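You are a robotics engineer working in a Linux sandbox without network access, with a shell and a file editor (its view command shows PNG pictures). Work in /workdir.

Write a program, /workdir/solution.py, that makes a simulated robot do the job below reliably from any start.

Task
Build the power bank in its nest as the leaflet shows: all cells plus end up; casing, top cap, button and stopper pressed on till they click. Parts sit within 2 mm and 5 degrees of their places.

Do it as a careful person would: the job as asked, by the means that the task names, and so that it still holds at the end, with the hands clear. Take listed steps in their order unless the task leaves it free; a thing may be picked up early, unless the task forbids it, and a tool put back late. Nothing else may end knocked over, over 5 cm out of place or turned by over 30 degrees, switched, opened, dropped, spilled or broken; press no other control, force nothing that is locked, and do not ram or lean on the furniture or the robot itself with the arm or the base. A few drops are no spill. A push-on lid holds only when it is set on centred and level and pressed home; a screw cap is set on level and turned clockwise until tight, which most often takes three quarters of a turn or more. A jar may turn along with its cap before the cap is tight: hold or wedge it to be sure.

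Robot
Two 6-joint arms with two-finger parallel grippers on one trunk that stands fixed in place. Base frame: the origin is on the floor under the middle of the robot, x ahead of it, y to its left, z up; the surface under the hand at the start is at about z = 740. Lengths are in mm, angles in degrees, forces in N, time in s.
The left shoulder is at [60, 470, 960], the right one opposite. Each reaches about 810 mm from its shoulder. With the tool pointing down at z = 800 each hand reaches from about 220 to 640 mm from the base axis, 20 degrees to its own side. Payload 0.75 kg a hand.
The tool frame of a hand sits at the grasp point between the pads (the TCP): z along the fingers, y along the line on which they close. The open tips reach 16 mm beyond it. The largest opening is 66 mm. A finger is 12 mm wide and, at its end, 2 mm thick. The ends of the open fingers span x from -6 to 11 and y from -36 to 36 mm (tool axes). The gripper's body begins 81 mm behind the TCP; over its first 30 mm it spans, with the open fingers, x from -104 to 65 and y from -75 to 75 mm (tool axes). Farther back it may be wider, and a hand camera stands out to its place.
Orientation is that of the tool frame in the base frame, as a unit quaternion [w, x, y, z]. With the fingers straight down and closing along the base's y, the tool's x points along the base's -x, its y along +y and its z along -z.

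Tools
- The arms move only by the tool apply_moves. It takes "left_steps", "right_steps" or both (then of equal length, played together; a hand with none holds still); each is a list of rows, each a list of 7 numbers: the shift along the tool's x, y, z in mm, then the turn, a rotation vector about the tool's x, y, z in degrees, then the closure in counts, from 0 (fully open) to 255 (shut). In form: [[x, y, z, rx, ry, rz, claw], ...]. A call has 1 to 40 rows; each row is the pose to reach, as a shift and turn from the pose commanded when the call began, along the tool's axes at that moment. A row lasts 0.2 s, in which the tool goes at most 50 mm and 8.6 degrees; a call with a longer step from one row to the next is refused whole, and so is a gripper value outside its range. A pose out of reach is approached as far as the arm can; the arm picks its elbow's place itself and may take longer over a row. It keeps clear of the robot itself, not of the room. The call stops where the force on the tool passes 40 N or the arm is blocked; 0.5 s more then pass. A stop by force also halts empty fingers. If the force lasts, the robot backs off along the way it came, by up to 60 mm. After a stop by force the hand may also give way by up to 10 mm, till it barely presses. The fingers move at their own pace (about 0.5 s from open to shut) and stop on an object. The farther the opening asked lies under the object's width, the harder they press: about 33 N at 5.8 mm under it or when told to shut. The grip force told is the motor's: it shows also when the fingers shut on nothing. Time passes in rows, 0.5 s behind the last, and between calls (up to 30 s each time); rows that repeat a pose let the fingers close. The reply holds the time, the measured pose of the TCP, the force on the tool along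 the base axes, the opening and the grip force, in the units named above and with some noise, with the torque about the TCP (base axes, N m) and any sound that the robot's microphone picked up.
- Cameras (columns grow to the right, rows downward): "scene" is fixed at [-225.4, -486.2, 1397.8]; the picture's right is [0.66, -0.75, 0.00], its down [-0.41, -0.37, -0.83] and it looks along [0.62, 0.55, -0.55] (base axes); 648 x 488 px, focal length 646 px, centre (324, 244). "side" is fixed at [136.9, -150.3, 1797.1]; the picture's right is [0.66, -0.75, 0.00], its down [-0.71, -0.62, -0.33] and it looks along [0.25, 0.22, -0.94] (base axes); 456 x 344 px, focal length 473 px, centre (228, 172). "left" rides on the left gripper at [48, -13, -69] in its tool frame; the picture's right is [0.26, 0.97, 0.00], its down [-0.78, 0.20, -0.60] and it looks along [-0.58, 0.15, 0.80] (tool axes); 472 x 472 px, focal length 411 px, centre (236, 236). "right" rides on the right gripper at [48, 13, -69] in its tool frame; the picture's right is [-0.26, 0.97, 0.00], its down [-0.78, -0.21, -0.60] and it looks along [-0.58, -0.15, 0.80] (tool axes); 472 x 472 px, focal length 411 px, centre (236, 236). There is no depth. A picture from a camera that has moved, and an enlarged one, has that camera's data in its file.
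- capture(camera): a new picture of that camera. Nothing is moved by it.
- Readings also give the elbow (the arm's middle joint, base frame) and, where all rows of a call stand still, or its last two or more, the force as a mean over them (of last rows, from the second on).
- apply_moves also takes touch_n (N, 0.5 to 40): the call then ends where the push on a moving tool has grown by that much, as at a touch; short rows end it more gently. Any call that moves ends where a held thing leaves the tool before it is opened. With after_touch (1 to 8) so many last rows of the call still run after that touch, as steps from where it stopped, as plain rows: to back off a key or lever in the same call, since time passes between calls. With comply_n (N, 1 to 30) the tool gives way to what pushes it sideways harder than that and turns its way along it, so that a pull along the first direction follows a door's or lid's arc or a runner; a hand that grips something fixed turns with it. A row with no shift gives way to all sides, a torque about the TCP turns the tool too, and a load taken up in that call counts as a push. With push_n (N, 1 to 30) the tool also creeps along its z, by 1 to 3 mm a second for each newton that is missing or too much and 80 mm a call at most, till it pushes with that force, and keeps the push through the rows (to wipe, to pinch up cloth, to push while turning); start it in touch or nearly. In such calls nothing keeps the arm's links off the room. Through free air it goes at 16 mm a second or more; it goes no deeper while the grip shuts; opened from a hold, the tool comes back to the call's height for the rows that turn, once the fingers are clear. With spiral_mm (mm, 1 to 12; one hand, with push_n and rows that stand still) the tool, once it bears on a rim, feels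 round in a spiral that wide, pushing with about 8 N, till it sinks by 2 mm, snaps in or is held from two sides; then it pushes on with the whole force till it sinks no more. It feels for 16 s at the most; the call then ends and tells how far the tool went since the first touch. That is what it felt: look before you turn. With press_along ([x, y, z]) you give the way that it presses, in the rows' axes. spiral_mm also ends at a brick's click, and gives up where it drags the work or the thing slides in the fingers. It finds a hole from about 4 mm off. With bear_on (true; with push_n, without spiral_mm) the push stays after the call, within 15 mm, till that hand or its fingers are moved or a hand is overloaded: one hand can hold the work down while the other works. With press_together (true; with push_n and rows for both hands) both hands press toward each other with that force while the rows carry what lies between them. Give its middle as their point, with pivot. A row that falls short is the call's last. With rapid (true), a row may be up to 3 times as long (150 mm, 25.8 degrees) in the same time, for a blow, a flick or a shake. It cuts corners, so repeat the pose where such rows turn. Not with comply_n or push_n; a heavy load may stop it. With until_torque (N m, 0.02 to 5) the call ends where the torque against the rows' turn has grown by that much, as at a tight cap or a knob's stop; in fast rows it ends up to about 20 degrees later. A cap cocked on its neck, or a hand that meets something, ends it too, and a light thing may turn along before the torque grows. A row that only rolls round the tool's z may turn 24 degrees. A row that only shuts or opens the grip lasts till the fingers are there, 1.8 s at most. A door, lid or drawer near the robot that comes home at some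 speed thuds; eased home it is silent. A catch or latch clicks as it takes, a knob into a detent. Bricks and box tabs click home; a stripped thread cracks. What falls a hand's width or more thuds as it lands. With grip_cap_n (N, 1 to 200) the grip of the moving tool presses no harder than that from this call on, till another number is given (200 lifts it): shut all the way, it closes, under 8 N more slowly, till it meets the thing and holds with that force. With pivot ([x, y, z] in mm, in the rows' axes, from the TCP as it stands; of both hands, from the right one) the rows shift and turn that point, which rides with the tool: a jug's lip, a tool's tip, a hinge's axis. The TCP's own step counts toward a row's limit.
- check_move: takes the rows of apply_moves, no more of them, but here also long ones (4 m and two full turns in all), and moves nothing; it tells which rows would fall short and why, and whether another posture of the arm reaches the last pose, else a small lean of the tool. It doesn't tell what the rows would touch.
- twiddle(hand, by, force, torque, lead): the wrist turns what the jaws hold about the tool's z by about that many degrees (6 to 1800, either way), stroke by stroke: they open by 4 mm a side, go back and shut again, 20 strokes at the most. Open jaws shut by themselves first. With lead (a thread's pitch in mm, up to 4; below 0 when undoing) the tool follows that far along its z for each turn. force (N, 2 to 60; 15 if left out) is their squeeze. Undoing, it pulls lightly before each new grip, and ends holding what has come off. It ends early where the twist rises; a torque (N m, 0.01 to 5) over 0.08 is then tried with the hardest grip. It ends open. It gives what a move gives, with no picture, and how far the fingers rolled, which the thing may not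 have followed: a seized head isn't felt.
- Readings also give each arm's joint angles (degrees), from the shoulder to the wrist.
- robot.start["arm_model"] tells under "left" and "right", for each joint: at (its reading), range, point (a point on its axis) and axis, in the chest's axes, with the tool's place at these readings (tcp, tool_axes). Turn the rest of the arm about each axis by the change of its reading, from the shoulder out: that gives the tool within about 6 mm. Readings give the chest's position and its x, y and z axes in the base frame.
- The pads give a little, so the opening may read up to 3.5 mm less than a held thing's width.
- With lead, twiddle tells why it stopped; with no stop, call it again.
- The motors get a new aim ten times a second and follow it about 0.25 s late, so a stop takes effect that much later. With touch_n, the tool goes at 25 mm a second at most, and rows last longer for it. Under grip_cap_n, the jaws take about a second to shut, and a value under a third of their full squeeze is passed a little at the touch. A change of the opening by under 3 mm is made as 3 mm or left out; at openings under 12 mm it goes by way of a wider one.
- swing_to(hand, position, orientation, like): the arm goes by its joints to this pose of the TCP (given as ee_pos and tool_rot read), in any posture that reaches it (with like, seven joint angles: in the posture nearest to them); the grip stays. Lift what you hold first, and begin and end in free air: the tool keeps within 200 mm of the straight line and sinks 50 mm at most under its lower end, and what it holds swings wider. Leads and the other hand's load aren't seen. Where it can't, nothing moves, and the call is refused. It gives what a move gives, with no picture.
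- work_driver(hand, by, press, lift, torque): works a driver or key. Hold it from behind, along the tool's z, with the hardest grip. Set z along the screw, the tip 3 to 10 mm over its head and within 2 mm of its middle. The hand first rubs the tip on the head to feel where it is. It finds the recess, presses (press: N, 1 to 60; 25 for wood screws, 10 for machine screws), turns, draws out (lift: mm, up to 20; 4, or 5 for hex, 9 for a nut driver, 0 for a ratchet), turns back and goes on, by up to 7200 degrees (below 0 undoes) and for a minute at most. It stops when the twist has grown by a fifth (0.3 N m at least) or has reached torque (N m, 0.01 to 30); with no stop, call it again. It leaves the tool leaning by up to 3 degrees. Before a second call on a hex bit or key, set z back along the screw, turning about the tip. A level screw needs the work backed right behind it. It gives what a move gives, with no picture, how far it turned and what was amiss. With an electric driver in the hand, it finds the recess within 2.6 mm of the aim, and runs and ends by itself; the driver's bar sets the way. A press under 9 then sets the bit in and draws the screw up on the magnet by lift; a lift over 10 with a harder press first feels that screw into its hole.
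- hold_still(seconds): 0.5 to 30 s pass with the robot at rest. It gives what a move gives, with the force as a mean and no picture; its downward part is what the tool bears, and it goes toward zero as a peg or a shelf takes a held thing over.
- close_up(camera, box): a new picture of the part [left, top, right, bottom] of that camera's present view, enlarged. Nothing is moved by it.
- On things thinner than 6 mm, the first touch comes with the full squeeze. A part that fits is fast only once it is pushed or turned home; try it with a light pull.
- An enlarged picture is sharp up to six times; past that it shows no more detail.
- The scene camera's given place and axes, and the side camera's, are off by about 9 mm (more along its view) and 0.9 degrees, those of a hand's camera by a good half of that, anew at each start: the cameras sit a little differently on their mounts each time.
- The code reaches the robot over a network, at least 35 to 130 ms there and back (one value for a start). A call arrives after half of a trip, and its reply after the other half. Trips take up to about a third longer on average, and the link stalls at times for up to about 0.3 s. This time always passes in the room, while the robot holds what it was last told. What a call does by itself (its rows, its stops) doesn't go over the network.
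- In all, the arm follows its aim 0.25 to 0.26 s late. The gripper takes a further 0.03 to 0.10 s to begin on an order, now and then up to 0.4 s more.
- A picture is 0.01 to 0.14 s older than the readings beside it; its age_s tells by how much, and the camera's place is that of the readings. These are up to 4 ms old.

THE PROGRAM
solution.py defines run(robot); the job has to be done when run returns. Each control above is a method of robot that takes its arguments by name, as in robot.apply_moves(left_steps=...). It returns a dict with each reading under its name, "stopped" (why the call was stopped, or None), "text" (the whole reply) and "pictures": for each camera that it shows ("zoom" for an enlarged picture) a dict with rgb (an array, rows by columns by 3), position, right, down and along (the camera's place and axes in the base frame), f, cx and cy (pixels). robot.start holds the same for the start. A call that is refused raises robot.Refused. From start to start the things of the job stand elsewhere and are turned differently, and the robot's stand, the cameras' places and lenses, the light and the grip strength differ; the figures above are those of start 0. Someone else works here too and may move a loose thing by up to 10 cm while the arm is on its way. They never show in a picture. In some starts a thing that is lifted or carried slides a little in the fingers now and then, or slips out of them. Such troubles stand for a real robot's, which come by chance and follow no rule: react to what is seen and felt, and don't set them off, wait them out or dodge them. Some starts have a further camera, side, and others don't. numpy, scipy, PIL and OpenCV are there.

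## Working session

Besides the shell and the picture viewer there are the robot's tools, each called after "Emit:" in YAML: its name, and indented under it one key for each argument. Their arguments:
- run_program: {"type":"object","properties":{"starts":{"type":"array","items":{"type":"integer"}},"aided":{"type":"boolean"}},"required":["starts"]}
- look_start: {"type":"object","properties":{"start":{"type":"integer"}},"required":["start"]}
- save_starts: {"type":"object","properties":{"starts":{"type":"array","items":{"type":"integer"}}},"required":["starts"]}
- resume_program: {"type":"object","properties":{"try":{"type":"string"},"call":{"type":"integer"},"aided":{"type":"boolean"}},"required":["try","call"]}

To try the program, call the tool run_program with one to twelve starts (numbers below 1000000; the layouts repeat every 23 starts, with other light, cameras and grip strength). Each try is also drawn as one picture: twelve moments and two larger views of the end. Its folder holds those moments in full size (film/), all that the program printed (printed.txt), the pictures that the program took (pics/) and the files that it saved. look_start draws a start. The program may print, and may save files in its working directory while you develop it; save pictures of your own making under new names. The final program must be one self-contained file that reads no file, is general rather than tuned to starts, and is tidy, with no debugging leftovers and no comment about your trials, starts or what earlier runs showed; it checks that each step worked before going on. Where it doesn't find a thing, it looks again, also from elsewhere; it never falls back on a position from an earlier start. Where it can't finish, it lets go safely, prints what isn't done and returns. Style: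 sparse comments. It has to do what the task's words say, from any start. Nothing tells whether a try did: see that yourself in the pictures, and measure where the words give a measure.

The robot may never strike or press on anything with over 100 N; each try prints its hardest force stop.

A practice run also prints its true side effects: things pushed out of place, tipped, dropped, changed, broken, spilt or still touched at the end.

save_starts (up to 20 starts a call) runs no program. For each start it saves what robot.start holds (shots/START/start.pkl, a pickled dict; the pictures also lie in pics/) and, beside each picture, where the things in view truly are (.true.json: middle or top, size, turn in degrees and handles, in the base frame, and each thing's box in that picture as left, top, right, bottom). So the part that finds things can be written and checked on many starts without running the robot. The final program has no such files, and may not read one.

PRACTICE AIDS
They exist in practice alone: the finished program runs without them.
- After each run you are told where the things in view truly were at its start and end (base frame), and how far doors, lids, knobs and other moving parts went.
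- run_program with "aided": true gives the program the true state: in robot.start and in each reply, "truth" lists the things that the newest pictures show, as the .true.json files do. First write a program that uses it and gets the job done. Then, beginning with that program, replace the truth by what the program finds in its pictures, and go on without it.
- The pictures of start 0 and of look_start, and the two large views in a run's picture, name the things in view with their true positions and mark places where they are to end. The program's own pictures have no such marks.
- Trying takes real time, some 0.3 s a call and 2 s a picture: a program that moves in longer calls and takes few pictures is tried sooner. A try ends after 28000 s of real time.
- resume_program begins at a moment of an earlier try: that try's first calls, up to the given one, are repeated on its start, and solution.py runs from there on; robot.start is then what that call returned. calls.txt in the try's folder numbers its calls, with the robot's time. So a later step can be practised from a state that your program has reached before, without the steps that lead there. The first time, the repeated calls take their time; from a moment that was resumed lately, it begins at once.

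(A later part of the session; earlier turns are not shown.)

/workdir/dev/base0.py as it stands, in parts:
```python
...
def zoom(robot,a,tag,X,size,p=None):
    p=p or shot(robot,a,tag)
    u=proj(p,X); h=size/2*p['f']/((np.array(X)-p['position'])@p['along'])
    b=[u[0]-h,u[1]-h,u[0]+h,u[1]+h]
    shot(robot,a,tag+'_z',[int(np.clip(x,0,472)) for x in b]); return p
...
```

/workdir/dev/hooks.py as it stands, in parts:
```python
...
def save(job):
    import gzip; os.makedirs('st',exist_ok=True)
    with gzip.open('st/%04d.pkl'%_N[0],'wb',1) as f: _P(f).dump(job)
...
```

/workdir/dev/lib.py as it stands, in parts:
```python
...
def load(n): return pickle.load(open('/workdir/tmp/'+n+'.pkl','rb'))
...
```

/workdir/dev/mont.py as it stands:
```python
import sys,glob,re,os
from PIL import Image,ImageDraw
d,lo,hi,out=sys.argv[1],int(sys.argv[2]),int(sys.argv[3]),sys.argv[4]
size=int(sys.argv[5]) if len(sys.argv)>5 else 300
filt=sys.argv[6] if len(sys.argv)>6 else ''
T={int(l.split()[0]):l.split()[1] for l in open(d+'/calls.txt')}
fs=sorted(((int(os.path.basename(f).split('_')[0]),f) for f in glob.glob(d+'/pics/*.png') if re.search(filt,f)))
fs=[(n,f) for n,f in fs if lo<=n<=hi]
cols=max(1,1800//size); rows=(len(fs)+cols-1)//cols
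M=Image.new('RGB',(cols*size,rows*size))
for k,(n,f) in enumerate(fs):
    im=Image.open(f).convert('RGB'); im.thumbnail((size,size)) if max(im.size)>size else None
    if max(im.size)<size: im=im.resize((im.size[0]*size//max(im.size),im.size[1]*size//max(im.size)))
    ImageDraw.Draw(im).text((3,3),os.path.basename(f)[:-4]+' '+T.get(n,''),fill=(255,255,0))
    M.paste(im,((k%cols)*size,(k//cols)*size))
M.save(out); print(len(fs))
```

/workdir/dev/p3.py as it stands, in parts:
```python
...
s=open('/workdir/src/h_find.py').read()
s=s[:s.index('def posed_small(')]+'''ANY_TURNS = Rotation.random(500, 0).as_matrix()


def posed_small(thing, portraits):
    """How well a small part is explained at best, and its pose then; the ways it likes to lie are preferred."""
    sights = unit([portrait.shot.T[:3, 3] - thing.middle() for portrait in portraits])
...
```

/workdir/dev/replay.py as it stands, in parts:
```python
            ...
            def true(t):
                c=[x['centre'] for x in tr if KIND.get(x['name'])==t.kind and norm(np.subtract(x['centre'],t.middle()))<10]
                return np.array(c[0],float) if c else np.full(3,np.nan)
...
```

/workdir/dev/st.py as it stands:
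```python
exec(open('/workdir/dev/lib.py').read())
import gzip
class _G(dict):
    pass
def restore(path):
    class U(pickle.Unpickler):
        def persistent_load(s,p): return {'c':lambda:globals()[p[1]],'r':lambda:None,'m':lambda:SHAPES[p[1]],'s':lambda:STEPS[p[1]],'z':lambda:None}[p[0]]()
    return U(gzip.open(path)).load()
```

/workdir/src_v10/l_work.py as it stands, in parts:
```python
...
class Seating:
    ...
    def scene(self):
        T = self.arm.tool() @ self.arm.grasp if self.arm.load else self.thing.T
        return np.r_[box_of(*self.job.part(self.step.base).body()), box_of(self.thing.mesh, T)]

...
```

View /workdir/tmp/c215.png

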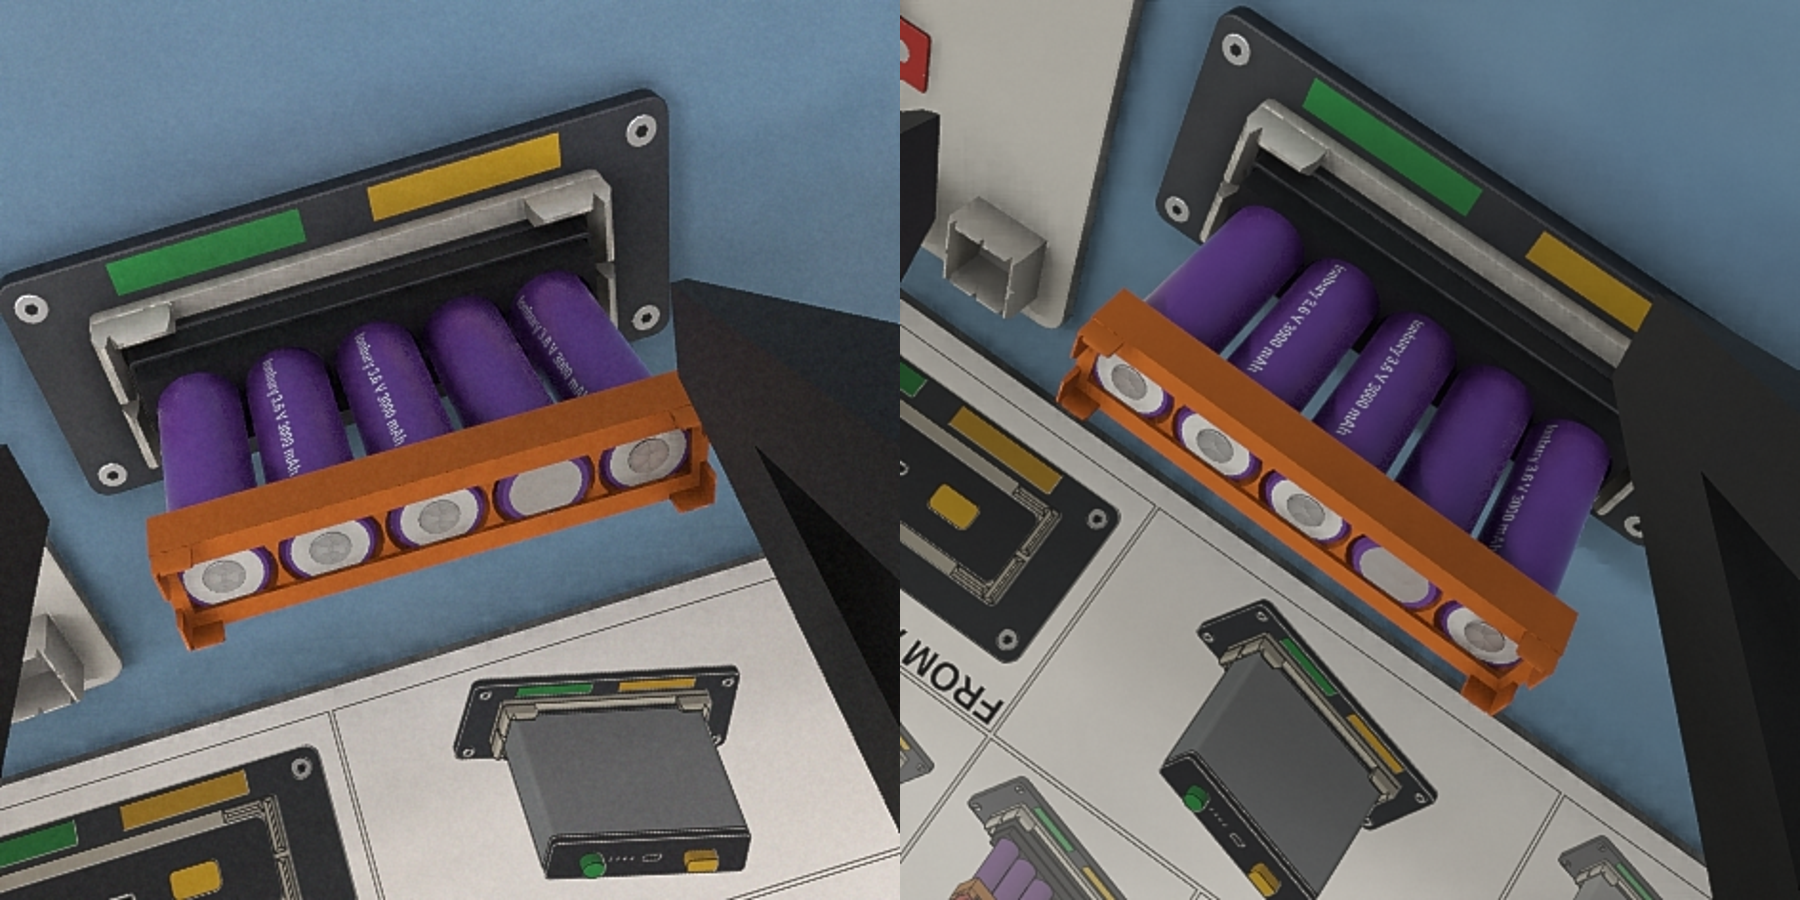

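```bash
cd /workdir; cat src/k_job.py
```

```text
# ---------------------------------------------------------------- keeping track of the table

SURVEY = np.array([(250, 430, 0), (430, 430, 0), (440, 270, 0), (420, 100, -15), (250, 50, 0), (250, 240, 0)])
SURVEY_SHIFTS = [(0, 0, 0), (25, 40, 18), (-15, -20, -18), (10, 70, -10)]
LEAST_SCORE, GOOD_SCORE = 0.26, 0.5
STAND = 846.0  # the height of the robot's own stand, along the near edge of the maps


def orbit(arm, target, distances, slants, headings=(-180, 180), count=4000):
    """Random tool poses in which the camera looks at the target, from within those ranges."""
    rng = np.random.default_rng(count)
    distance, slant, heading, roll, u, v = (rng.uniform(*span, count) for span in (
        distances, slants, headings, (-180, 180), (-8, 8), (-20, 3)))
    R = about(2, heading) @ about(1, 180 - slant)
    return pose(target - distance[:, None] * R[..., 2], R @ about(2, roll) @ about(0, v) @ about(1, u)) @ inv(arm.lens())


def box_of(mesh, T):
    return apply(T, list(itertools.product(*zip(mesh.lo, mesh.hi))))


def bearing(v):
    return np.degrees(np.arctan2(v[..., 1], v[..., 0]))


def unspun(kind, T, like):
    """T, for a round part turned about its axis to be most like the other pose."""
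    return pose(T[:3, 3], turn_onto(like[:3, 2], T[:3, 2]) @ like[:3, :3]) if kind in KINDS and KINDS[kind].is_round else T


def same_place(a, b):
    return a.kind == b.kind and norm(a.middle() - b.middle()) < 8 and (
        a.kind in SMALL or norm(np.ptp(box_of(*a.body()), axis=0) - np.ptp(box_of(*b.body()), axis=0)) < 16)


def lacking(things):
    """How many parts of each kind there are besides these."""
    return collections.Counter({name: kind.count for name, kind in KINDS.items()}) - collections.Counter(t.kind for t in things)


class Table:
    """What is known of the things on the table, and the looking that keeps it so."""

    def __init__(self, robot):
        self.rig = Rig(robot)
        self.arms = self.rig.arms
        self.furniture, self.loose, self.built, self.missed = [], [], [], []
        self.fixed = np.full(EXTENT, TABLE, np.float32)
        self.nest, self.sweeps, self.fallen = None, 0, set()

    def heights(self, without=()):
        return np.maximum(self.fixed, height_map([thing.body() for thing in self.loose + self.built if thing not in without]))

    def room(self, without=()):
        return Room(self.heights(without))

    def around(self, X, without=()):
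        """Bodies near the point X that may hide others."""
        things = [thing for thing in self.loose + self.built + self.furniture if thing.kind in (*KINDS, 'nest', 'cell mat')]
        bodies = [thing.body() for thing in things if thing not in without and norm(thing.middle() - X) < 75 + max(thing.mesh.hi)]
        return bodies + [(arm.load.mesh, arm.tool() @ arm.grasp) for arm in self.arms if arm.load and arm.load not in without]

    def hiding(self, things, shots):
        hands = [body for arm in self.arms if any(shot.arm is not arm for shot in shots) for body in arm.fingers()]
        return self.around(things[0].middle(), things) + hands

    def other(self, arm):
        return self.arms[arm is self.arms[0]]

    def high(self, arm, x, y, yaw):
        return arm.joints(reachable(arm, pose((x, y * arm.side, 990), about(2, yaw * arm.side) @ DOWN)))

    def park(self, arm, room):
        arm.opening = arm.opening if arm.load else 66
        home = self.high(arm, *SURVEY[0])
        if np.abs(arm.q - home).max() > 6:
            self.rig.follow({arm: self.rig.course(arm, home, room)})

    def travel(self, arm, q, room=None):
        """Takes the arm to the joint angles q, and first parks the other if that is in the way."""
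        room, other = room or self.room(), self.other(arm)
        path = self.rig.course(arm, q, room)
        if between_arms(arm, path, other).min() < 90:
            self.park(other, room)
        self.rig.follow({arm: path}, wait=1)

    def sweep(self):
        """Pictures of the whole table from above; the arms take turns over its middle."""
        stops, shots = SURVEY + SURVEY_SHIFTS[self.sweeps % len(SURVEY_SHIFTS)], []
        self.sweeps += 1
        for k in range(len(stops)):
            goals = {arm: self.high(arm, *stops[(k + lag) % len(stops)]) for arm, lag in zip(self.arms, (0, len(stops) // 2))}
            for arm in self.arms * (k == 0):
                arm.opening = 66
                self.travel(arm, goals[arm])
            if k:
                self.rig.follow({arm: subdivided(arm.q, [q], 42) for arm, q in goals.items()}, wait=1)
            shots += [self.rig.shot(arm) for arm in self.arms]
        return shots

    def viewpoints(self, arm, T, X, room, share=0.99):
        """Joint angles for those tool poses T that leave the hand room and give its camera a free view of the points X."""
        q = arm.joints(T)
        good = (strain(q) < 2) & (T[:, 0, 3] > 200) & (T[:, 2, 2] < -0.4)
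        T, q = T[good], q[good]
        camera = T @ arm.lens()
        u = arm.camera.pixels(apply(inv(camera), X))
        at = np.clip(u.astype(int), 0, arm.camera.size - 1)
        shown = arm.camera.inside(u, 12) & (self.windows[arm][at[..., 1], at[..., 0]] > 0)
        line = X + np.linspace(0.12, 1, 16)[:, None, None, None] * (camera[:, None, :3, 3] - X)
        shown &= np.all(line[..., 2] > room.tight[cell_of(line)], 0)
        good = shown.mean(1) >= share
        if good.any():
            good[good] = room.over(room.wide, T[good], np.r_[opened(np.r_[FINGER_ENDS, FINGER_ROOTS], 66), HAND_BODY]) > 20
        return q[good]

    def calibrate(self, shots):
        """Finds the nest and learns each arm's errors from looking at it from several sides."""
        fits = [(shot, fit) for shot in shots if (fit := sight_nest(shot, least=max(0.48 - 0.06 * self.sweeps, 0.28)))]
        if not fits:
            raise Trouble('the nest is not in sight')
        nest = Thing('nest', levelled(max(fits, key=lambda f: f[1].score)[1].T, TABLE + 10))
        sightings = [Sighting(shot, nest, fit) for shot, fit in fits if norm(gap(fit.T, nest.T)[:2]) < 70]
        anchor = {nest: (nest.T, spread((100, 100, 0.2), (0.05, 0.05, 20)))}
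        calibrate(self.arms, sightings, anchor)
        for shot in shots:
            shot.place()
        backdrop = [(thing.mesh, shifted(thing.T, -20 * EX)) for thing in find_furniture(Evidence(shots, nest))]
        self.fixed = height_map(backdrop, TABLE + 95)
        room = Room(self.fixed, height_map(backdrop))
        for arm in self.arms:
            q = self.viewpoints(arm, orbit(arm, nest.T[:3, 3], (200, 330), (0, 50), count=9000), box_of(*nest.body()), room, 0.7)
            seen = 0
            for tried in range(10):
                if seen == 5 or not len(q):
                    break
                J = arm.sway(q, np.tile(nest.T[:3, 3], (len(q), 1))) / np.sqrt(np.diag(MODEL_ERROR))[:, None]
                gain = np.linalg.slogdet(J @ arm.doubt @ np.swapaxes(J, 1, 2) + np.eye(6))[1]
                best = q[np.argmax(gain - np.abs(q - arm.q).max(1) / 150)]
                q = q[np.abs(q - best).max(1) > 20]
                self.travel(arm, best, room)
                shots.append(self.rig.shot(arm))
                fit = sight_nest(shots[-1], nest, max(0.42 - 0.04 * (tried - seen), 0.26))
                if fit:
                    sightings.append(Sighting(shots[-1], nest, fit))
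                    calibrate(self.arms, sightings, anchor)
                    seen += sightings[-1].misfit < 40
            if seen < 3:
                raise Trouble('the nest could not be seen well enough')
        for shot in shots:
            shot.place()
        return nest

    def survey(self):
        """Looks the table over; the first time this also calibrates the arms and finds the furniture."""
        missing = self.audit() if self.built else []
        shots, first = self.sweep(), not self.nest
        if first:
            self.windows = {shot.arm: 1 - shot.cover(shot.fingers(), margin=4) for shot in shots[:2]}
            nest = self.calibrate(shots)
            evidence = Evidence(shots, nest)
            evidence.furniture = self.furniture = [nest] + find_furniture(evidence)
            self.nest, self.area = nest, work_area(evidence)
            self.fixed = height_map([thing.body() for thing in self.furniture])
            self.fixed[0] = STAND
        self.take_stock(shots, missing)
        if unseen := lacking(self.loose + self.built):
            self.take_stock(shots + (self.peek() if self.built else []), [thing for thing in missing if thing in self.built], unseen)
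        for thing in self.loose:
            if first and thing.kind in PLATES and abs(thing.T[2, 3] - TABLE - 13) < 3:
                thing.T = levelled(thing.T, TABLE + 13)
                self.fixed = np.maximum(self.fixed, height_map([(SHAPES['riser'], thing.T)]))

    def peek(self):
        """Pictures from both sides of the ground that the stack hides."""
        X = apply(self.nest.T, list(itertools.product((-50, 0, 50), (55, 110), (0,))))
        views = [(bearing(self.nest.T[:3, 1]) + turn, slants) for turn in (-70, 70) for slants in ((0, 30), (30, 55))]
        return [shot for heading, slants in views if (shot := self.close_look(X, slants, heading, distances=(200, 340), enlarged=False))]

    def take_stock(self, shots, missing, propped=()):
        """Finds all parts that are not built in yet; one that is missing from the stack is struck off if it turns up elsewhere."""
        present = [thing for thing in self.built if thing not in missing]
        wanted, evidence = lacking(present), Evidence(shots, self.nest, self.furniture, present)
        ground, plates = np.minimum(self.fixed, TABLE + 6), [name for name in wanted if name in PLATES]
        found = find_parts(evidence, wanted, self.area, ground, 0, self.fallen, propped)
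        found += find_parts(evidence, plates, self.area, ground, 7)
        if present:
            stack = height_map([thing.body() for thing in present])
            found += find_parts(evidence, wanted, cv2.dilate(stack, disc(8)) > TABLE, np.full(EXTENT, stack.max()))
        for thing in self.loose:
            fit = self.refit(thing, best_shots(shots, *thing.body(), 4), spread(1.5, 1))
            found.append((0.14 if fit.points < 30 else 0.9 * fit.score * (fit.score > 0.35), thing))
        found = [(worth * 0.6 ** self.misses(thing), thing) for worth, thing in found]
        strays = [thing for thing in choose_parts(found, wanted, present) if all(
            norm(thing.middle() - other.middle()) > 4 for other in missing)]
        for thing in missing:
            surplus = sum(stray.kind == thing.kind for stray in strays) > lacking(self.built)[thing.kind]
            if surplus and all(other.step.base != thing.kind for other in self.built):
                self.built.remove(thing)
        self.loose = [next((old for old in self.loose if same_place(old, thing)), thing)
                      for thing in choose_parts(found, lacking(self.built), self.built)]

    def misses(self, thing):
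        """How often this thing was looked for here in vain."""
        return sum(same_place(thing, missed) for missed in self.missed)

    def lose(self, thing):
        self.loose.remove(thing)
        self.missed.append(thing)
        raise Lost('the %s is not where it was' % thing.kind)

    def refit(self, thing, shots, cov, T=None):
        T = thing.T if T is None else T
        fit = fit_part(shots, thing.mesh, T, cov, self.hiding([thing], shots))
        fit.T = unspun(thing.kind, fit.T, T)
        return fit

    def locate(self, thing, shots, cov, T=None):
        """A refit that also copes with the thing being much farther off than expected."""
        near, far = (self.refit(thing, shots, cov * k, T) for k in (1, 12))
        if max(near.score, far.score) < GOOD_SCORE + 0.15 and thing.mesh.hi[0] > 45 and thing in self.loose:
            slid = [self.refit(thing, shots, cov * 6, near.T @ pose((x, 0, 0))) for x in (-45, -30, -15, 15, 30, 45)]
            far = max([far] + [fit for fit in slid if fit.score > GOOD_SCORE], key=lambda fit: fit.score)
        return self.refit(thing, shots, cov, far.T) if far.score > near.score + 0.07 else near

    def close_look(self, X, slants, heading=None, unlike=(), distances=(145, 230), enlarged=True):
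        """A shot of the points X, looking along that heading or unlike those shots; None if there is no view."""
        heights, target, options = self.heights(), X.mean(0), []
        room = Room(heights, np.where(norm(GRID_POINTS - target[:2]) < norm(X - target).max() + 3, TABLE, heights))
        headings = (-180, 180) if heading is None else (heading - 40, heading + 40)
        for arm in self.arms:
            q = self.viewpoints(arm, orbit(arm, target, distances, slants, headings), X, room, 0.85)
            sight = target - (arm.tool(q) @ arm.lens())[:, :3, 3]
            cost = norm(sight) / 100 + strain(q) / 2 + np.abs(q - arm.q).max(1) / 80
            for shot in unlike:
                cost += np.maximum(60 - angle(sight, target - shot.T[:3, 3]), 0) / 10
            options += [(cost.min(), arm, q[cost.argmin()])] if len(q) else []
        if options:
            _, arm, q = min(options, key=lambda option: option[0])
            arm.opening = 66
            self.travel(arm, q)
            return self.rig.shot(arm, target + 1.35 * (X - target) if enlarged else None)

    def examine(self, thing):
        """Finds out from near which way up and round a part lies, where the survey cannot tell."""
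        if thing.kind in SMALL:
            self.examine_small(thing)
        elif thing.kind == 'casing':
            self.examine_casing(thing)
        elif thing.kind == 'cell' and abs(thing.T[2, 2]) < 0.95:
            self.examine_cell(thing)
        elif thing.kind == 'cell':
            thing.T, thing.polarity = max((thing.T, thing.turned(OVER)), key=lambda T: T[2, 2]), 1.2
        elif thing.kind in self.fallen or thing.T[2, 2] < 0.95:
            self.examine_fallen(thing)
        thing.examined = True

    def examine_small(self, thing):
        X, shots = thing.middle() + 9 * np.array(list(itertools.product((-1, 1), (-1, 1), (-0.4, 1)))), []
        for _ in range(2):
            shots.append(self.close_look(X, (38, 60), unlike=shots) or self.close_look(X, (0, 38), unlike=shots))
            if not shots[-1]:
                raise Trouble('the %s cannot be looked at' % thing.kind)
        colour, others = KINDS[thing.kind].colour, self.hiding([thing], shots)
        alike = [t.body() for t in self.loose + self.built if t is not thing and KINDS[t.kind].colour == colour]
        worth, T = posed_small(thing, [Portrait(shot, thing, others, shot.cover([self.nest.body()], colour, 6) | shot.cover(alike, margin=12))
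                                       for shot in shots])
        if worth < 0.2 / (1 + self.misses(thing)):
            self.lose(thing)
        thing.T = T

    def examine_fallen(self, thing):
        shots, fits, room = [], [], self.room([thing])
        for _ in range(2):
            shots += filter(None, [self.close_look(box_of(*thing.body()), (20, 52), unlike=shots, distances=(190, 290))])
        for roll, spin in itertools.product(range(0, 360, 180 if thing.kind in THIN else 90), (0, 180)):
            T = thing.turned(about(0, roll) @ about(2, spin))
            if shots and (not spin or len(KINDS[thing.kind].twins) == 1) and (thing.kind != 'black holder' or T[2, 2] > -0.5):
                T = shifted(T, -np.clip(room.over(room.tight, T, thing.mesh.skin), -5, 9) * EZ)
                fit = self.refit(thing, shots, spread((3, 3, 2), (6, 3, 3), thing.T[:3, :3]), T)
                fits.append((fit.score * (1 if fit.T[2, 2] > 0.5 else 0.77), fit.T))
        thing.T = max(fits, key=lambda pair: pair[0], default=(0, thing.T))[1]

    def examine_casing(self, thing):
        poses = [thing.turned(twin) for twin in KINDS['casing'].twins]
        thing.T = max(poses, key=lambda T: T[0, 1] - 2 * T[2, 1] + T[2, 2])
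        X = apply(thing.T, [(x, -14.2, z) for x in (-40, 40) for z in (15, 67)])
        shot = self.close_look(X, (0, 35)) if thing.T[2, 1] < -0.5 else self.close_look(X, (35, 62), bearing(thing.T[:3, 1]))
        if shot:
            thing.T = self.refit(thing, [shot], spread((3, 3, 1), (1, 1, 2))).T
            if label_ink(shot, thing.turned(about(1, 180))) > 1.2 * label_ink(shot, thing.T):
                thing.T = thing.turned(about(1, 180))

    def examine_cell(self, thing):
        for T in sorted((thing.T, thing.turned(OVER)), key=lambda T: -T[2, 2]) * 2:
            shot = self.close_look(apply(T, circle(20, 66, n=8) + 3 * EZ), (35, 62), bearing(-T[:3, 2]))
            if shot:
                thing.T = self.refit(thing, [shot], spread(2, 2)).T
                self.check_poles(thing, [shot])
            if thing.polarity > 1.2:
                return

    def check_poles(self, thing, shots):
        """Turns a cell's pose end for end if the shots, with all seen before, say so; tells whether it did."""
        if thing.kind == 'cell' and thing.polarity < 3:
            thing.polarity += plus_sign(shots, thing, self.hiding([thing], shots))
        swapped = thing.polarity < 0
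        if swapped:
            thing.T, thing.polarity = thing.turned(about(1, 180)), -thing.polarity
        return swapped

    def audit(self):
        """The parts last built in that are not to be seen in their places."""
        X, shots, missing = np.concatenate([box_of(*thing.body()) for thing in self.built]), [], []
        front = bearing(self.nest.T[:3, 1])
        for heading in (front - 35, front + 35):
            shots += filter(None, [self.close_look(X, (25, 55), heading, distances=(220, 340))])
        for thing in self.built[::-1]:
            fit = self.refit(thing, shots, spread((2, 2, 1), (1, 1, 1.5)))
            if fit.points > 150 and fit.score < 0.2:
                missing.append(thing)
            elif thing.kind != 'cell':
                break
        return missing
```

```bash
cd /workdir; cat > dev/poles.py <<'E'
import sys,glob,os,numpy as np,cv2
from PIL import Image,ImageDraw
runs=sys.argv[2:]; tiles=[]
for d in runs:
    fs=sorted((int(os.path.basename(f).split('_')[0]),f) for f in glob.glob(d+'/pics/*zoom.png'))
    sel=[]
    for n,f in fs:
        im=cv2.imread(f); 
        if im is None: continue
        h=cv2.cvtColor(cv2.resize(im,(236,236)),cv2.COLOR_BGR2HSV).astype(int)
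        o=((h[...,0]>=6)&(h[...,0]<=17)&(h[...,1]>150)&(h[...,2]>50)).mean()
        p=((h[...,0]>=122)&(h[...,0]<=148)&(h[...,1]>90)&(h[...,2]>30)).mean()
        r=(((h[...,0]<=3)|(h[...,0]>=174))&(h[...,1]>150)&(h[...,2]>50)).mean()
        sel.append((n,f,o,p,r))
    first_o=next((k for k,s in enumerate(sel) if s[2]>0.015 and s[3]>0.04),None)
    if first_o is None: print(d,'none'); continue
    first_r=next((k for k,s in enumerate(sel) if k>first_o and s[4]>0.008 and s[3]>0.03 and s[2]>0.01),len(sel))
    for k in (first_o,first_r-1):
        im=Image.open(sel[k][1]).convert('RGB').resize((400,400)); ImageDraw.Draw(im).text((3,3),d[-12:]+' %d'%sel[k][0],fill=(255,255,0)); tiles.append(im)
M=Image.new('RGB',(1600,400*((len(tiles)+3)//4)))
for k,t in enumerate(tiles): M.paste(t,(k%4*400,k//4*400))
M.save(sys.argv[1])
E
python3 dev/poles.py tmp/p40.png runs/040_start2{12,13,14,16,17,18,19,20,21,22,23}; grep -n "def plus_sign" -A32 src/h_find.py; python3 dev/mont.py runs/040_start215 130 440 tmp/m215c.png 225 'right|left|zoom' 
```

```text
317:def plus_sign(shots, cell, others):
318-    """Above 0 if the cell's ends look as its pose says (a nub at plus, a plain disc at minus), below if swapped."""
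319-    votes = 0.0
320-    for shot, (T, sign) in itertools.product(shots, ((cell.T, 1), (cell.turned(OVER), -1))):
321-        rings = apply(T, [circle(d, 64.8, n=16) for d in np.arange(5, 11.3, 0.7)])
322-        facing = unit(shot.T[:3, 3] - rings[0, 0]) @ T[:3, 2]
323-        shown = shows(shot, others, rings.reshape(-1, 3)).reshape(-1, 16).all(0)
324-        if facing > 0.35 and shown.sum() >= 6:
325-            tones = brightness(shot, rings[:, shown])
326-            relief = np.median(np.ptp(np.diff(tones, axis=0), axis=0))
327-            glare = np.median(tones) > tone(235)
328-            votes += sign * min(facing / 0.6, 1) * shown.mean() * np.clip(2 * np.log(relief / 0.029 + 1e-3), 0 if glare else -1, 2)
329-    return votes
330-
331-
332-def label_ink(shot, T):
333-    """How much print a casing at T shows where the large line of its label belongs."""
334-    x, z = np.meshgrid(np.arange(-36, 36, 0.5), np.arange(-22, 22, 0.5))
335-    X = apply(T, np.stack([x, np.full(x.shape, -14.2), 41 + z], -1))
336-    if unit(shot.T[:3, 3] - X[0, 0]) @ T[:3, 1] > -0.2:
337-        return 0.0
338-    tones = brightness(shot, X).astype(np.float32)
339-    ink = np.abs(cv2.GaussianBlur(tones, (0, 0), 1) - cv2.GaussianBlur(tones, (0, 0), 8))
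340-    return ink[(np.abs(x) < 24) & (np.abs(z - 6) < 4.5)].mean() / np.median(ink[np.abs(z) > 15])
341-
342-
343-class Portrait:
344-    """An enlarged shot of a small part, against which poses are tried; alike marks other things of its colour."""
345-
346-    U = np.stack(np.meshgrid(*[np.linspace(0.02, 0.98, 64)] * 2), -1).reshape(-1, 2)
347-
348-    def __init__(self, shot, thing, others, alike):
349-        self.shot, self.mesh, self.u = shot, thing.mesh, self.U * shot.size
79
```

View /workdir/tmp/p40.png

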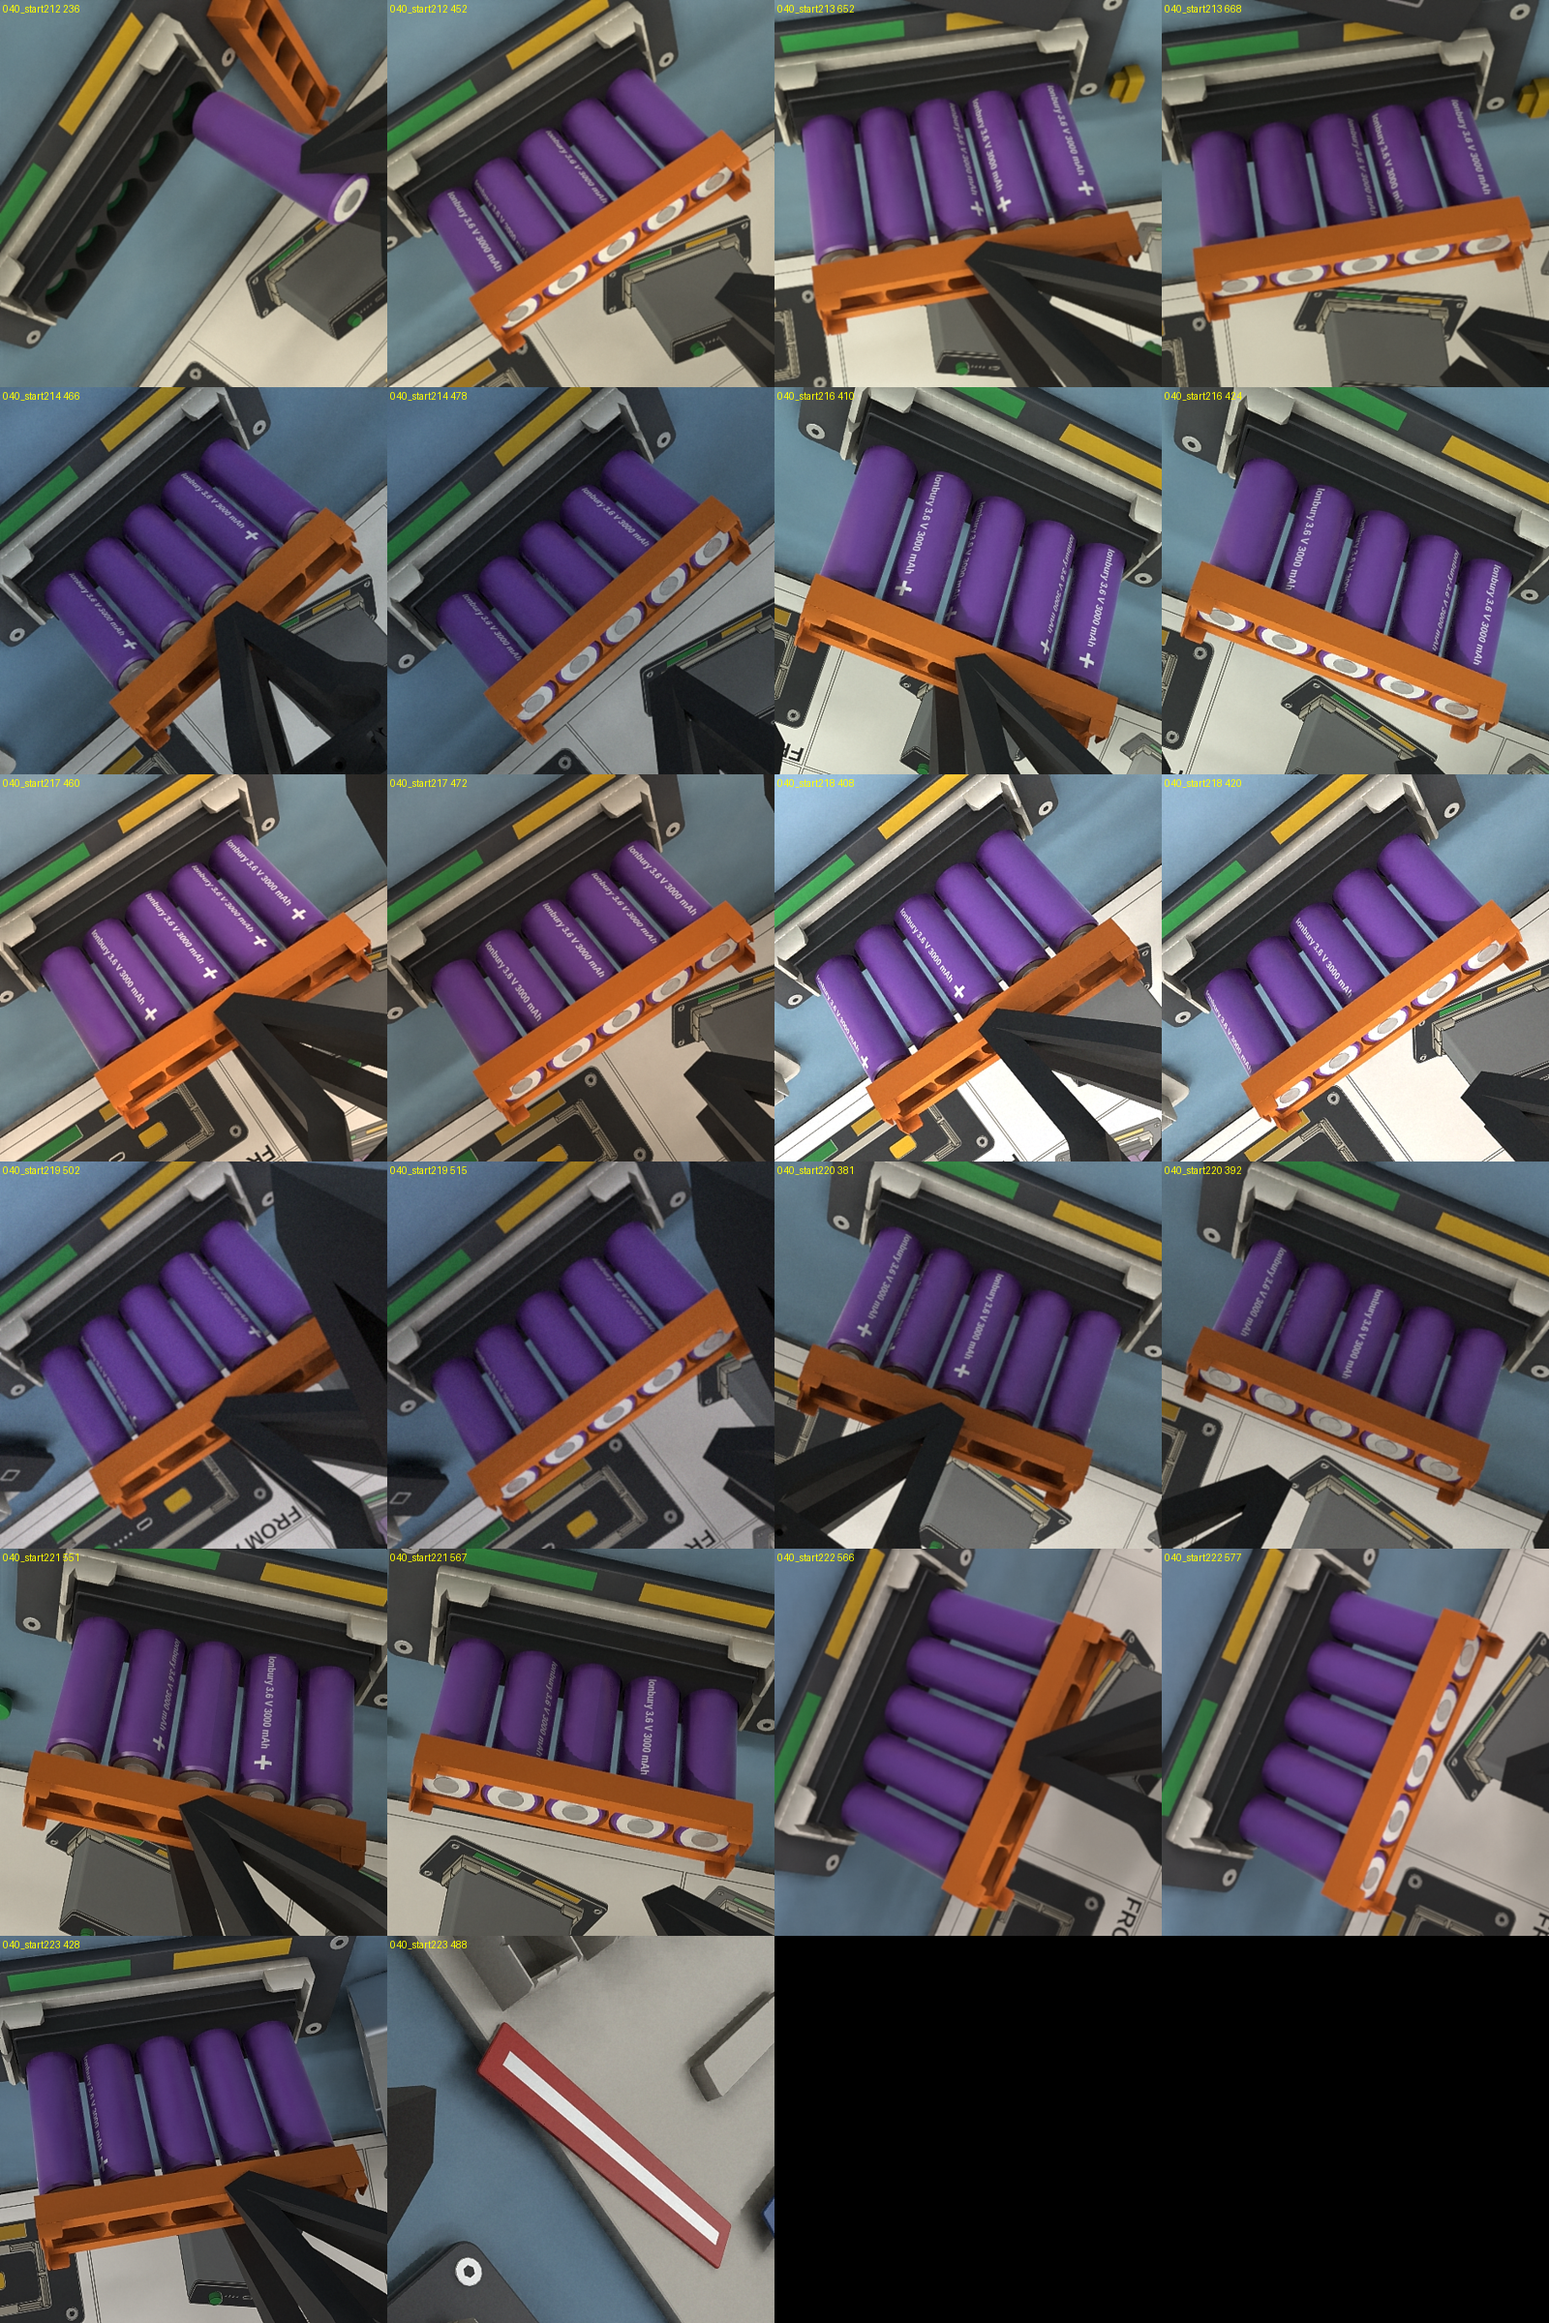

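Emit:
save_starts:
  starts: [215]

```text
shots/215: start.pkl, pics/000_scene.true.json, pics/000_right.true.json, pics/000_left.true.json, pics/000_side.true.json
```

View /workdir/tmp/m215c.png

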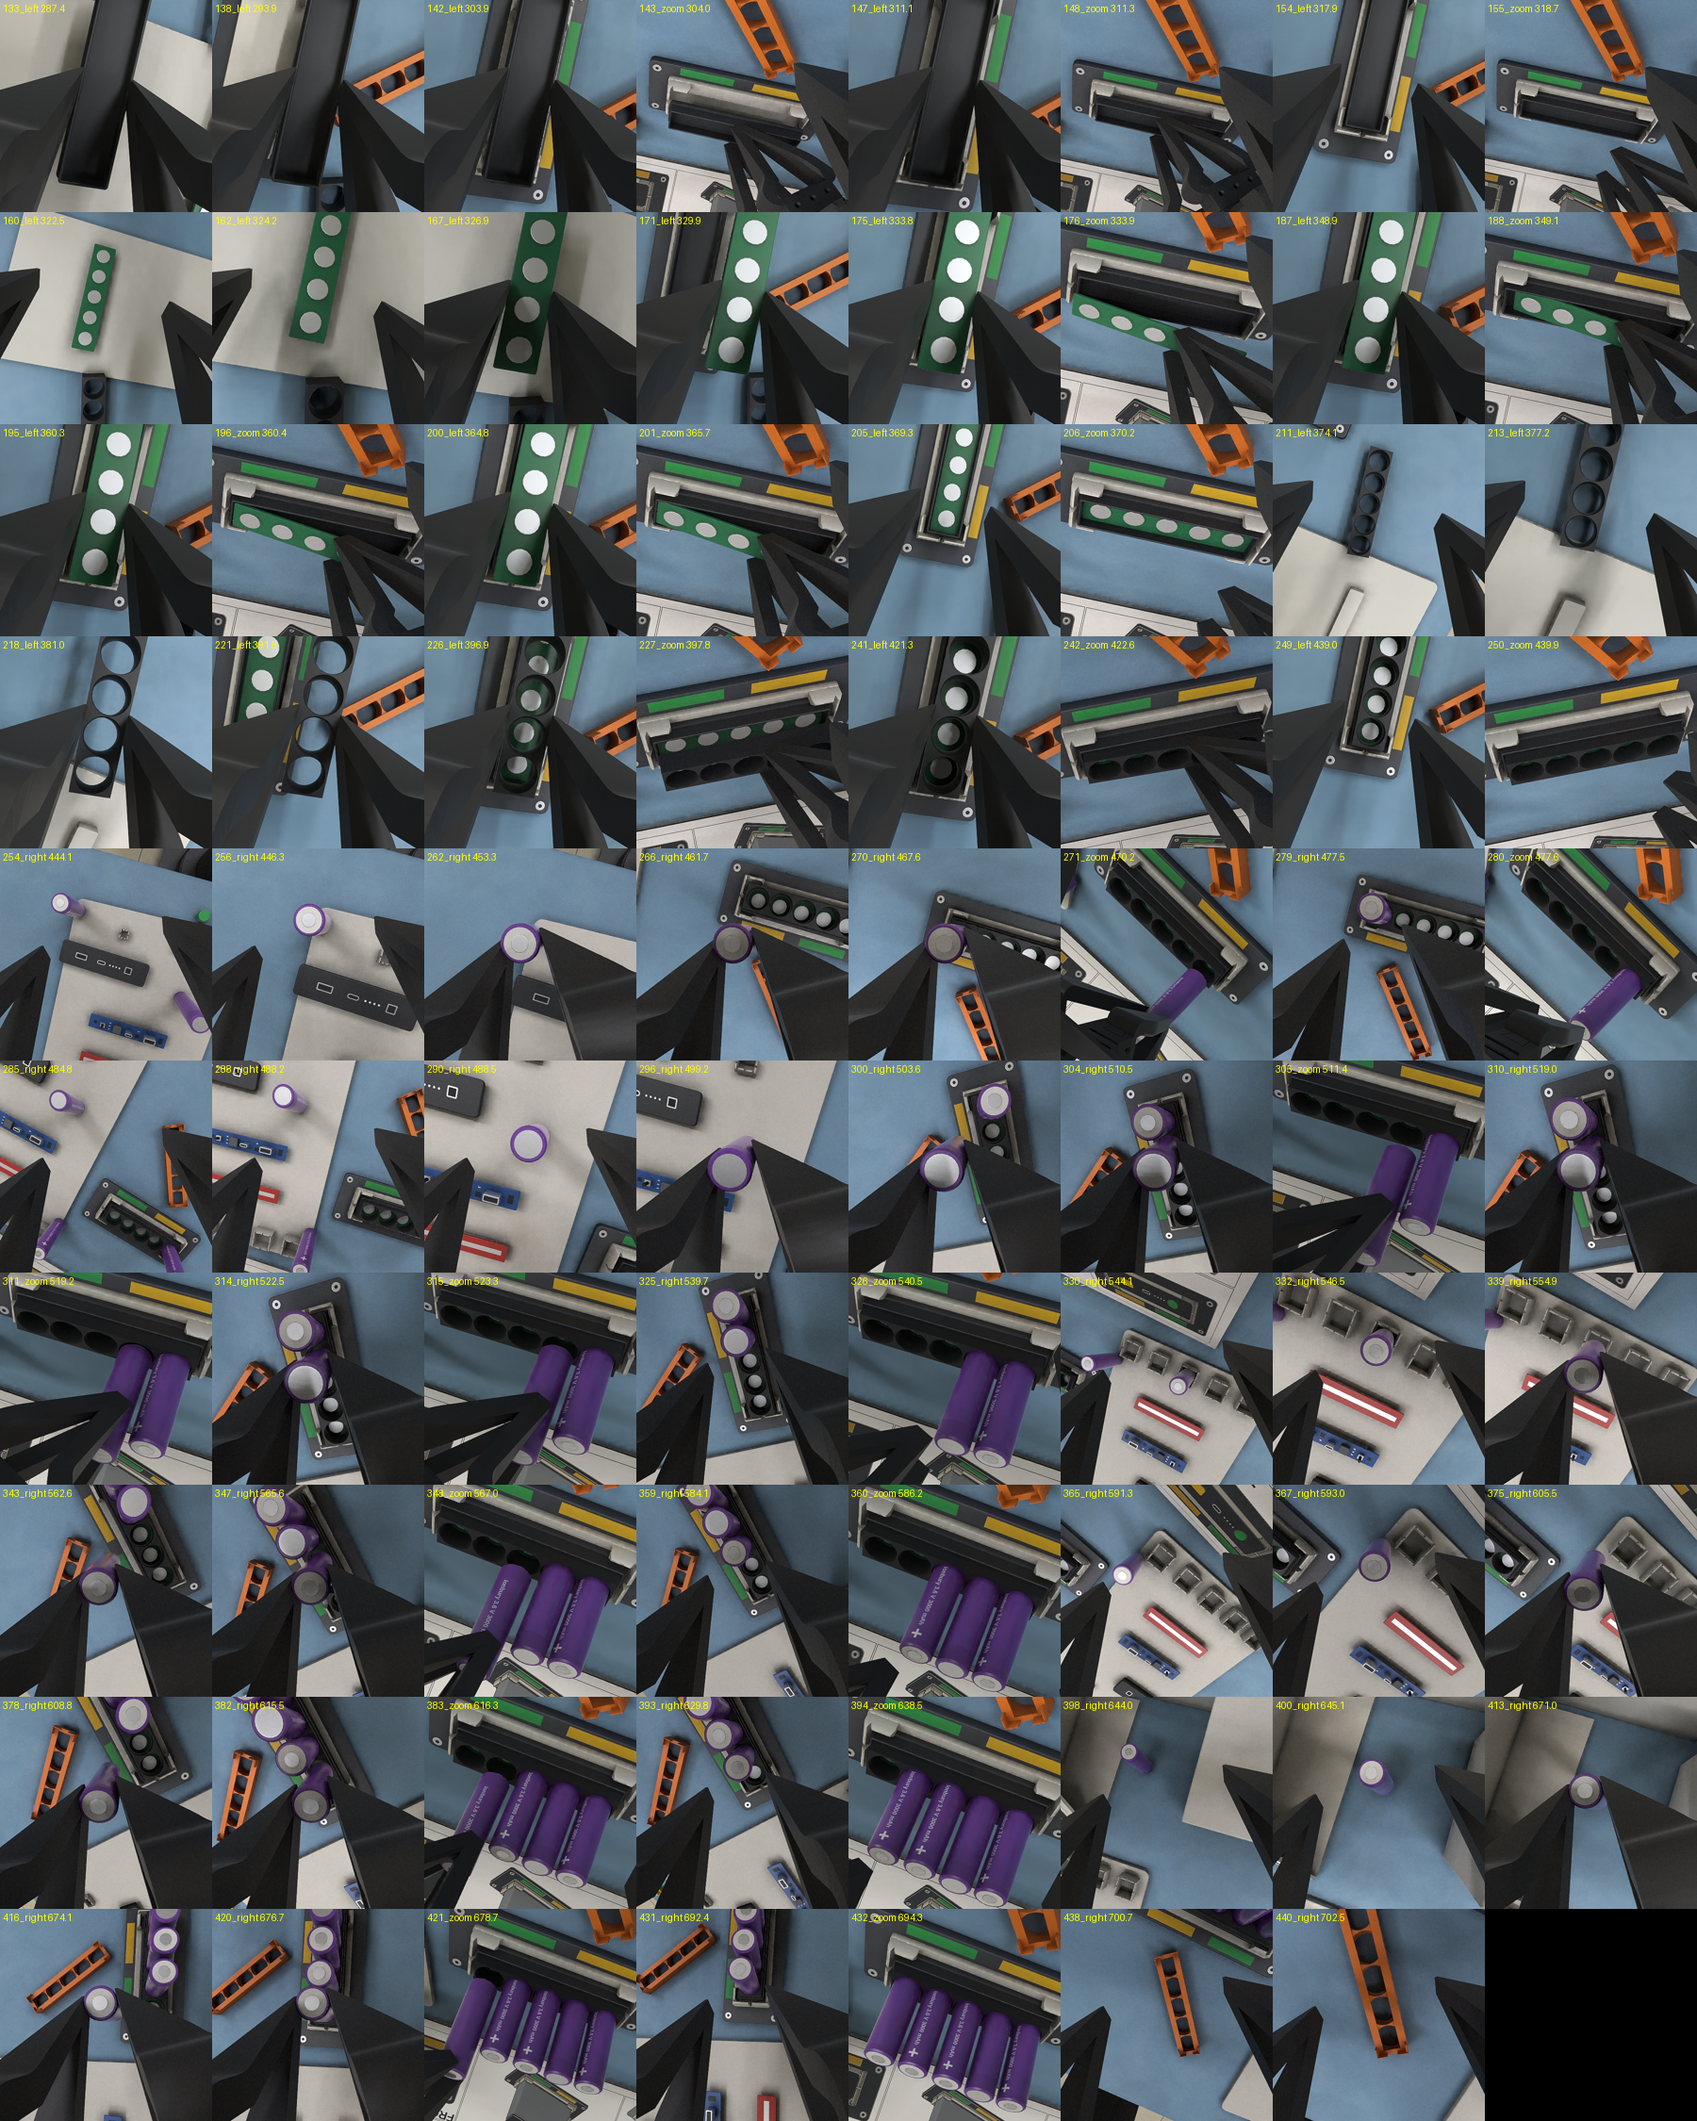

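```bash
cd /workdir; python3 -c "
import json,glob
for f in glob.glob('shots/215/pics/*scene.true.json'):
    d=json.load(open(f))
    for t in (d if isinstance(d,list) else d.get('things',d)):
        if 'cell' in str(t) and 'round' in str(t): print(t)
"; cat dev/replay.py | head -40
```

```text
{'name': 'round cell', 'centre': [557.0, -81.0, 749.0], 'size': [18.0, 18.0, 65.0], 'yaw': -90.0, 'tilt': 90, 'foot_top_z': [736.0, 762.0], 'box': [341, 289, 380, 303]}
{'name': 'round cell', 'centre': [552.0, -123.0, 778.0], 'size': [18.0, 18.0, 65.0], 'yaw': -74.0, 'tilt': 0, 'foot_top_z': [746.0, 811.0], 'box': [350, 291, 364, 322]}
{'name': 'round cell', 'centre': [578.0, -220.0, 778.0], 'size': [18.0, 18.0, 65.0], 'yaw': -87.0, 'tilt': 0, 'foot_top_z': [746.0, 811.0], 'box': [362, 349, 378, 378]}
{'name': 'round cell', 'centre': [732.0, -272.0, 772.0], 'size': [18.0, 18.0, 65.0], 'yaw': 114.0, 'tilt': 0, 'foot_top_z': [740.0, 805.0], 'box': [468, 397, 491, 428]}
{'name': 'round cell', 'centre': [332.0, -330.0, 778.0], 'size': [18.0, 18.0, 65.0], 'yaw': 157.0, 'tilt': 0, 'foot_top_z': [746.0, 811.0], 'box': [171, 405, 194, 436]}
# replay recorded shots of the fittings of a run through Stack
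exec(open('/workdir/dev/st.py').read())
run=sys.argv[1]; only=sys.argv[2].split(',') if len(sys.argv)>2 else None; verbose=len(sys.argv)>3
D='/workdir/runs/'+run; states=sorted(int(f[:4]) for f in os.listdir(D+'/st')); shots=sorted(int(f[:4]) for f in os.listdir(D+'/shots'))
def fix(job):
    for a in job.arms:
        a.__dict__.setdefault('trim',np.eye(4)); a.__dict__.setdefault('shunned',[])
    for t in job.loose+job.built+[a.load for a in job.arms if a.load]: t.__dict__.setdefault('polarity',3)
def shot_at(job,c):
    d=pickle.load(open(D+'/shots/%04d.pkl'%c,'rb')); keep=[a.trim for a in job.arms]
    for a,F in zip(job.arms,d['fingers']):
        a.trim=d.get('trims',[np.eye(4)]*2)[job.arms.index(a)]
        a.q=a.joints(pose((F[0][:3,3]+F[1][:3,3])/2,F[0][:3,:3])); a.width=norm(F[0][:3,3]-F[1][:3,3])
    for a,k in zip(job.arms,keep): a.trim=k
    arm=job.arms[d['arm']=='right']; T=d['T']
    s=Shot(dict(rgb=cv2.imdecode(d['rgb'],1),f=d['f'],cx=d['centre'][0],cy=d['centre'][1],position=T[:3,3],right=T[:3,0],down=T[:3,1],along=T[:3,2]),arm); s.d=d
    return s
out=[]
for a,b in zip(states,states[1:]+[9999]):
    job=restore(D+'/st/%04d.pkl'%a); fix(job)
    if not any(x.load for x in job.arms) or not job.leg.last: continue
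    leg=job.leg; arm=leg.arm; thing=arm.load
    if only and thing.kind not in only or thing.kind!=job.steps_left()[0].kind: continue
    for t in job.built: t.T=job.seat(t.step)
    cs=[c for c in shots if a<c<=b][:13]
    if len(cs)<3: continue
    try:
        job.sight_load(arm,[shot_at(job,cs[0])]); F=Fitting(job,job.steps_left()[0],leg); cs=cs[1:]; n=0
        while cs:
            S=[shot_at(job,cs.pop(0))]
            if cs and cs[0]==S[0].d.get('c',0)+0: pass
            if n and cs: S.append(shot_at(job,cs.pop(0)))
            if not S[0].d['load'] or S[0].arm is not arm: break
            if thing.kind=='casing': F.gate=[g for g in F.step.gates if g.height<F.height().mean()+4 or g is F.step.gates[-1]][0]
            if n>1: F.stack.jog(arm)
            t0=time.process_time(); found=F.stack.look(S,F.guides()); n+=1
            tr={(t['name'],tuple(t['centre'])):t for s in S for t in s.d['truth']}.values()
            def true(t):
                c=[x['centre'] for x in tr if KIND.get(x['name'])==t.kind and norm(np.subtract(x['centre'],t.middle()))<10]
                return np.array(c[0],float) if c else np.full(3,np.nan)
```

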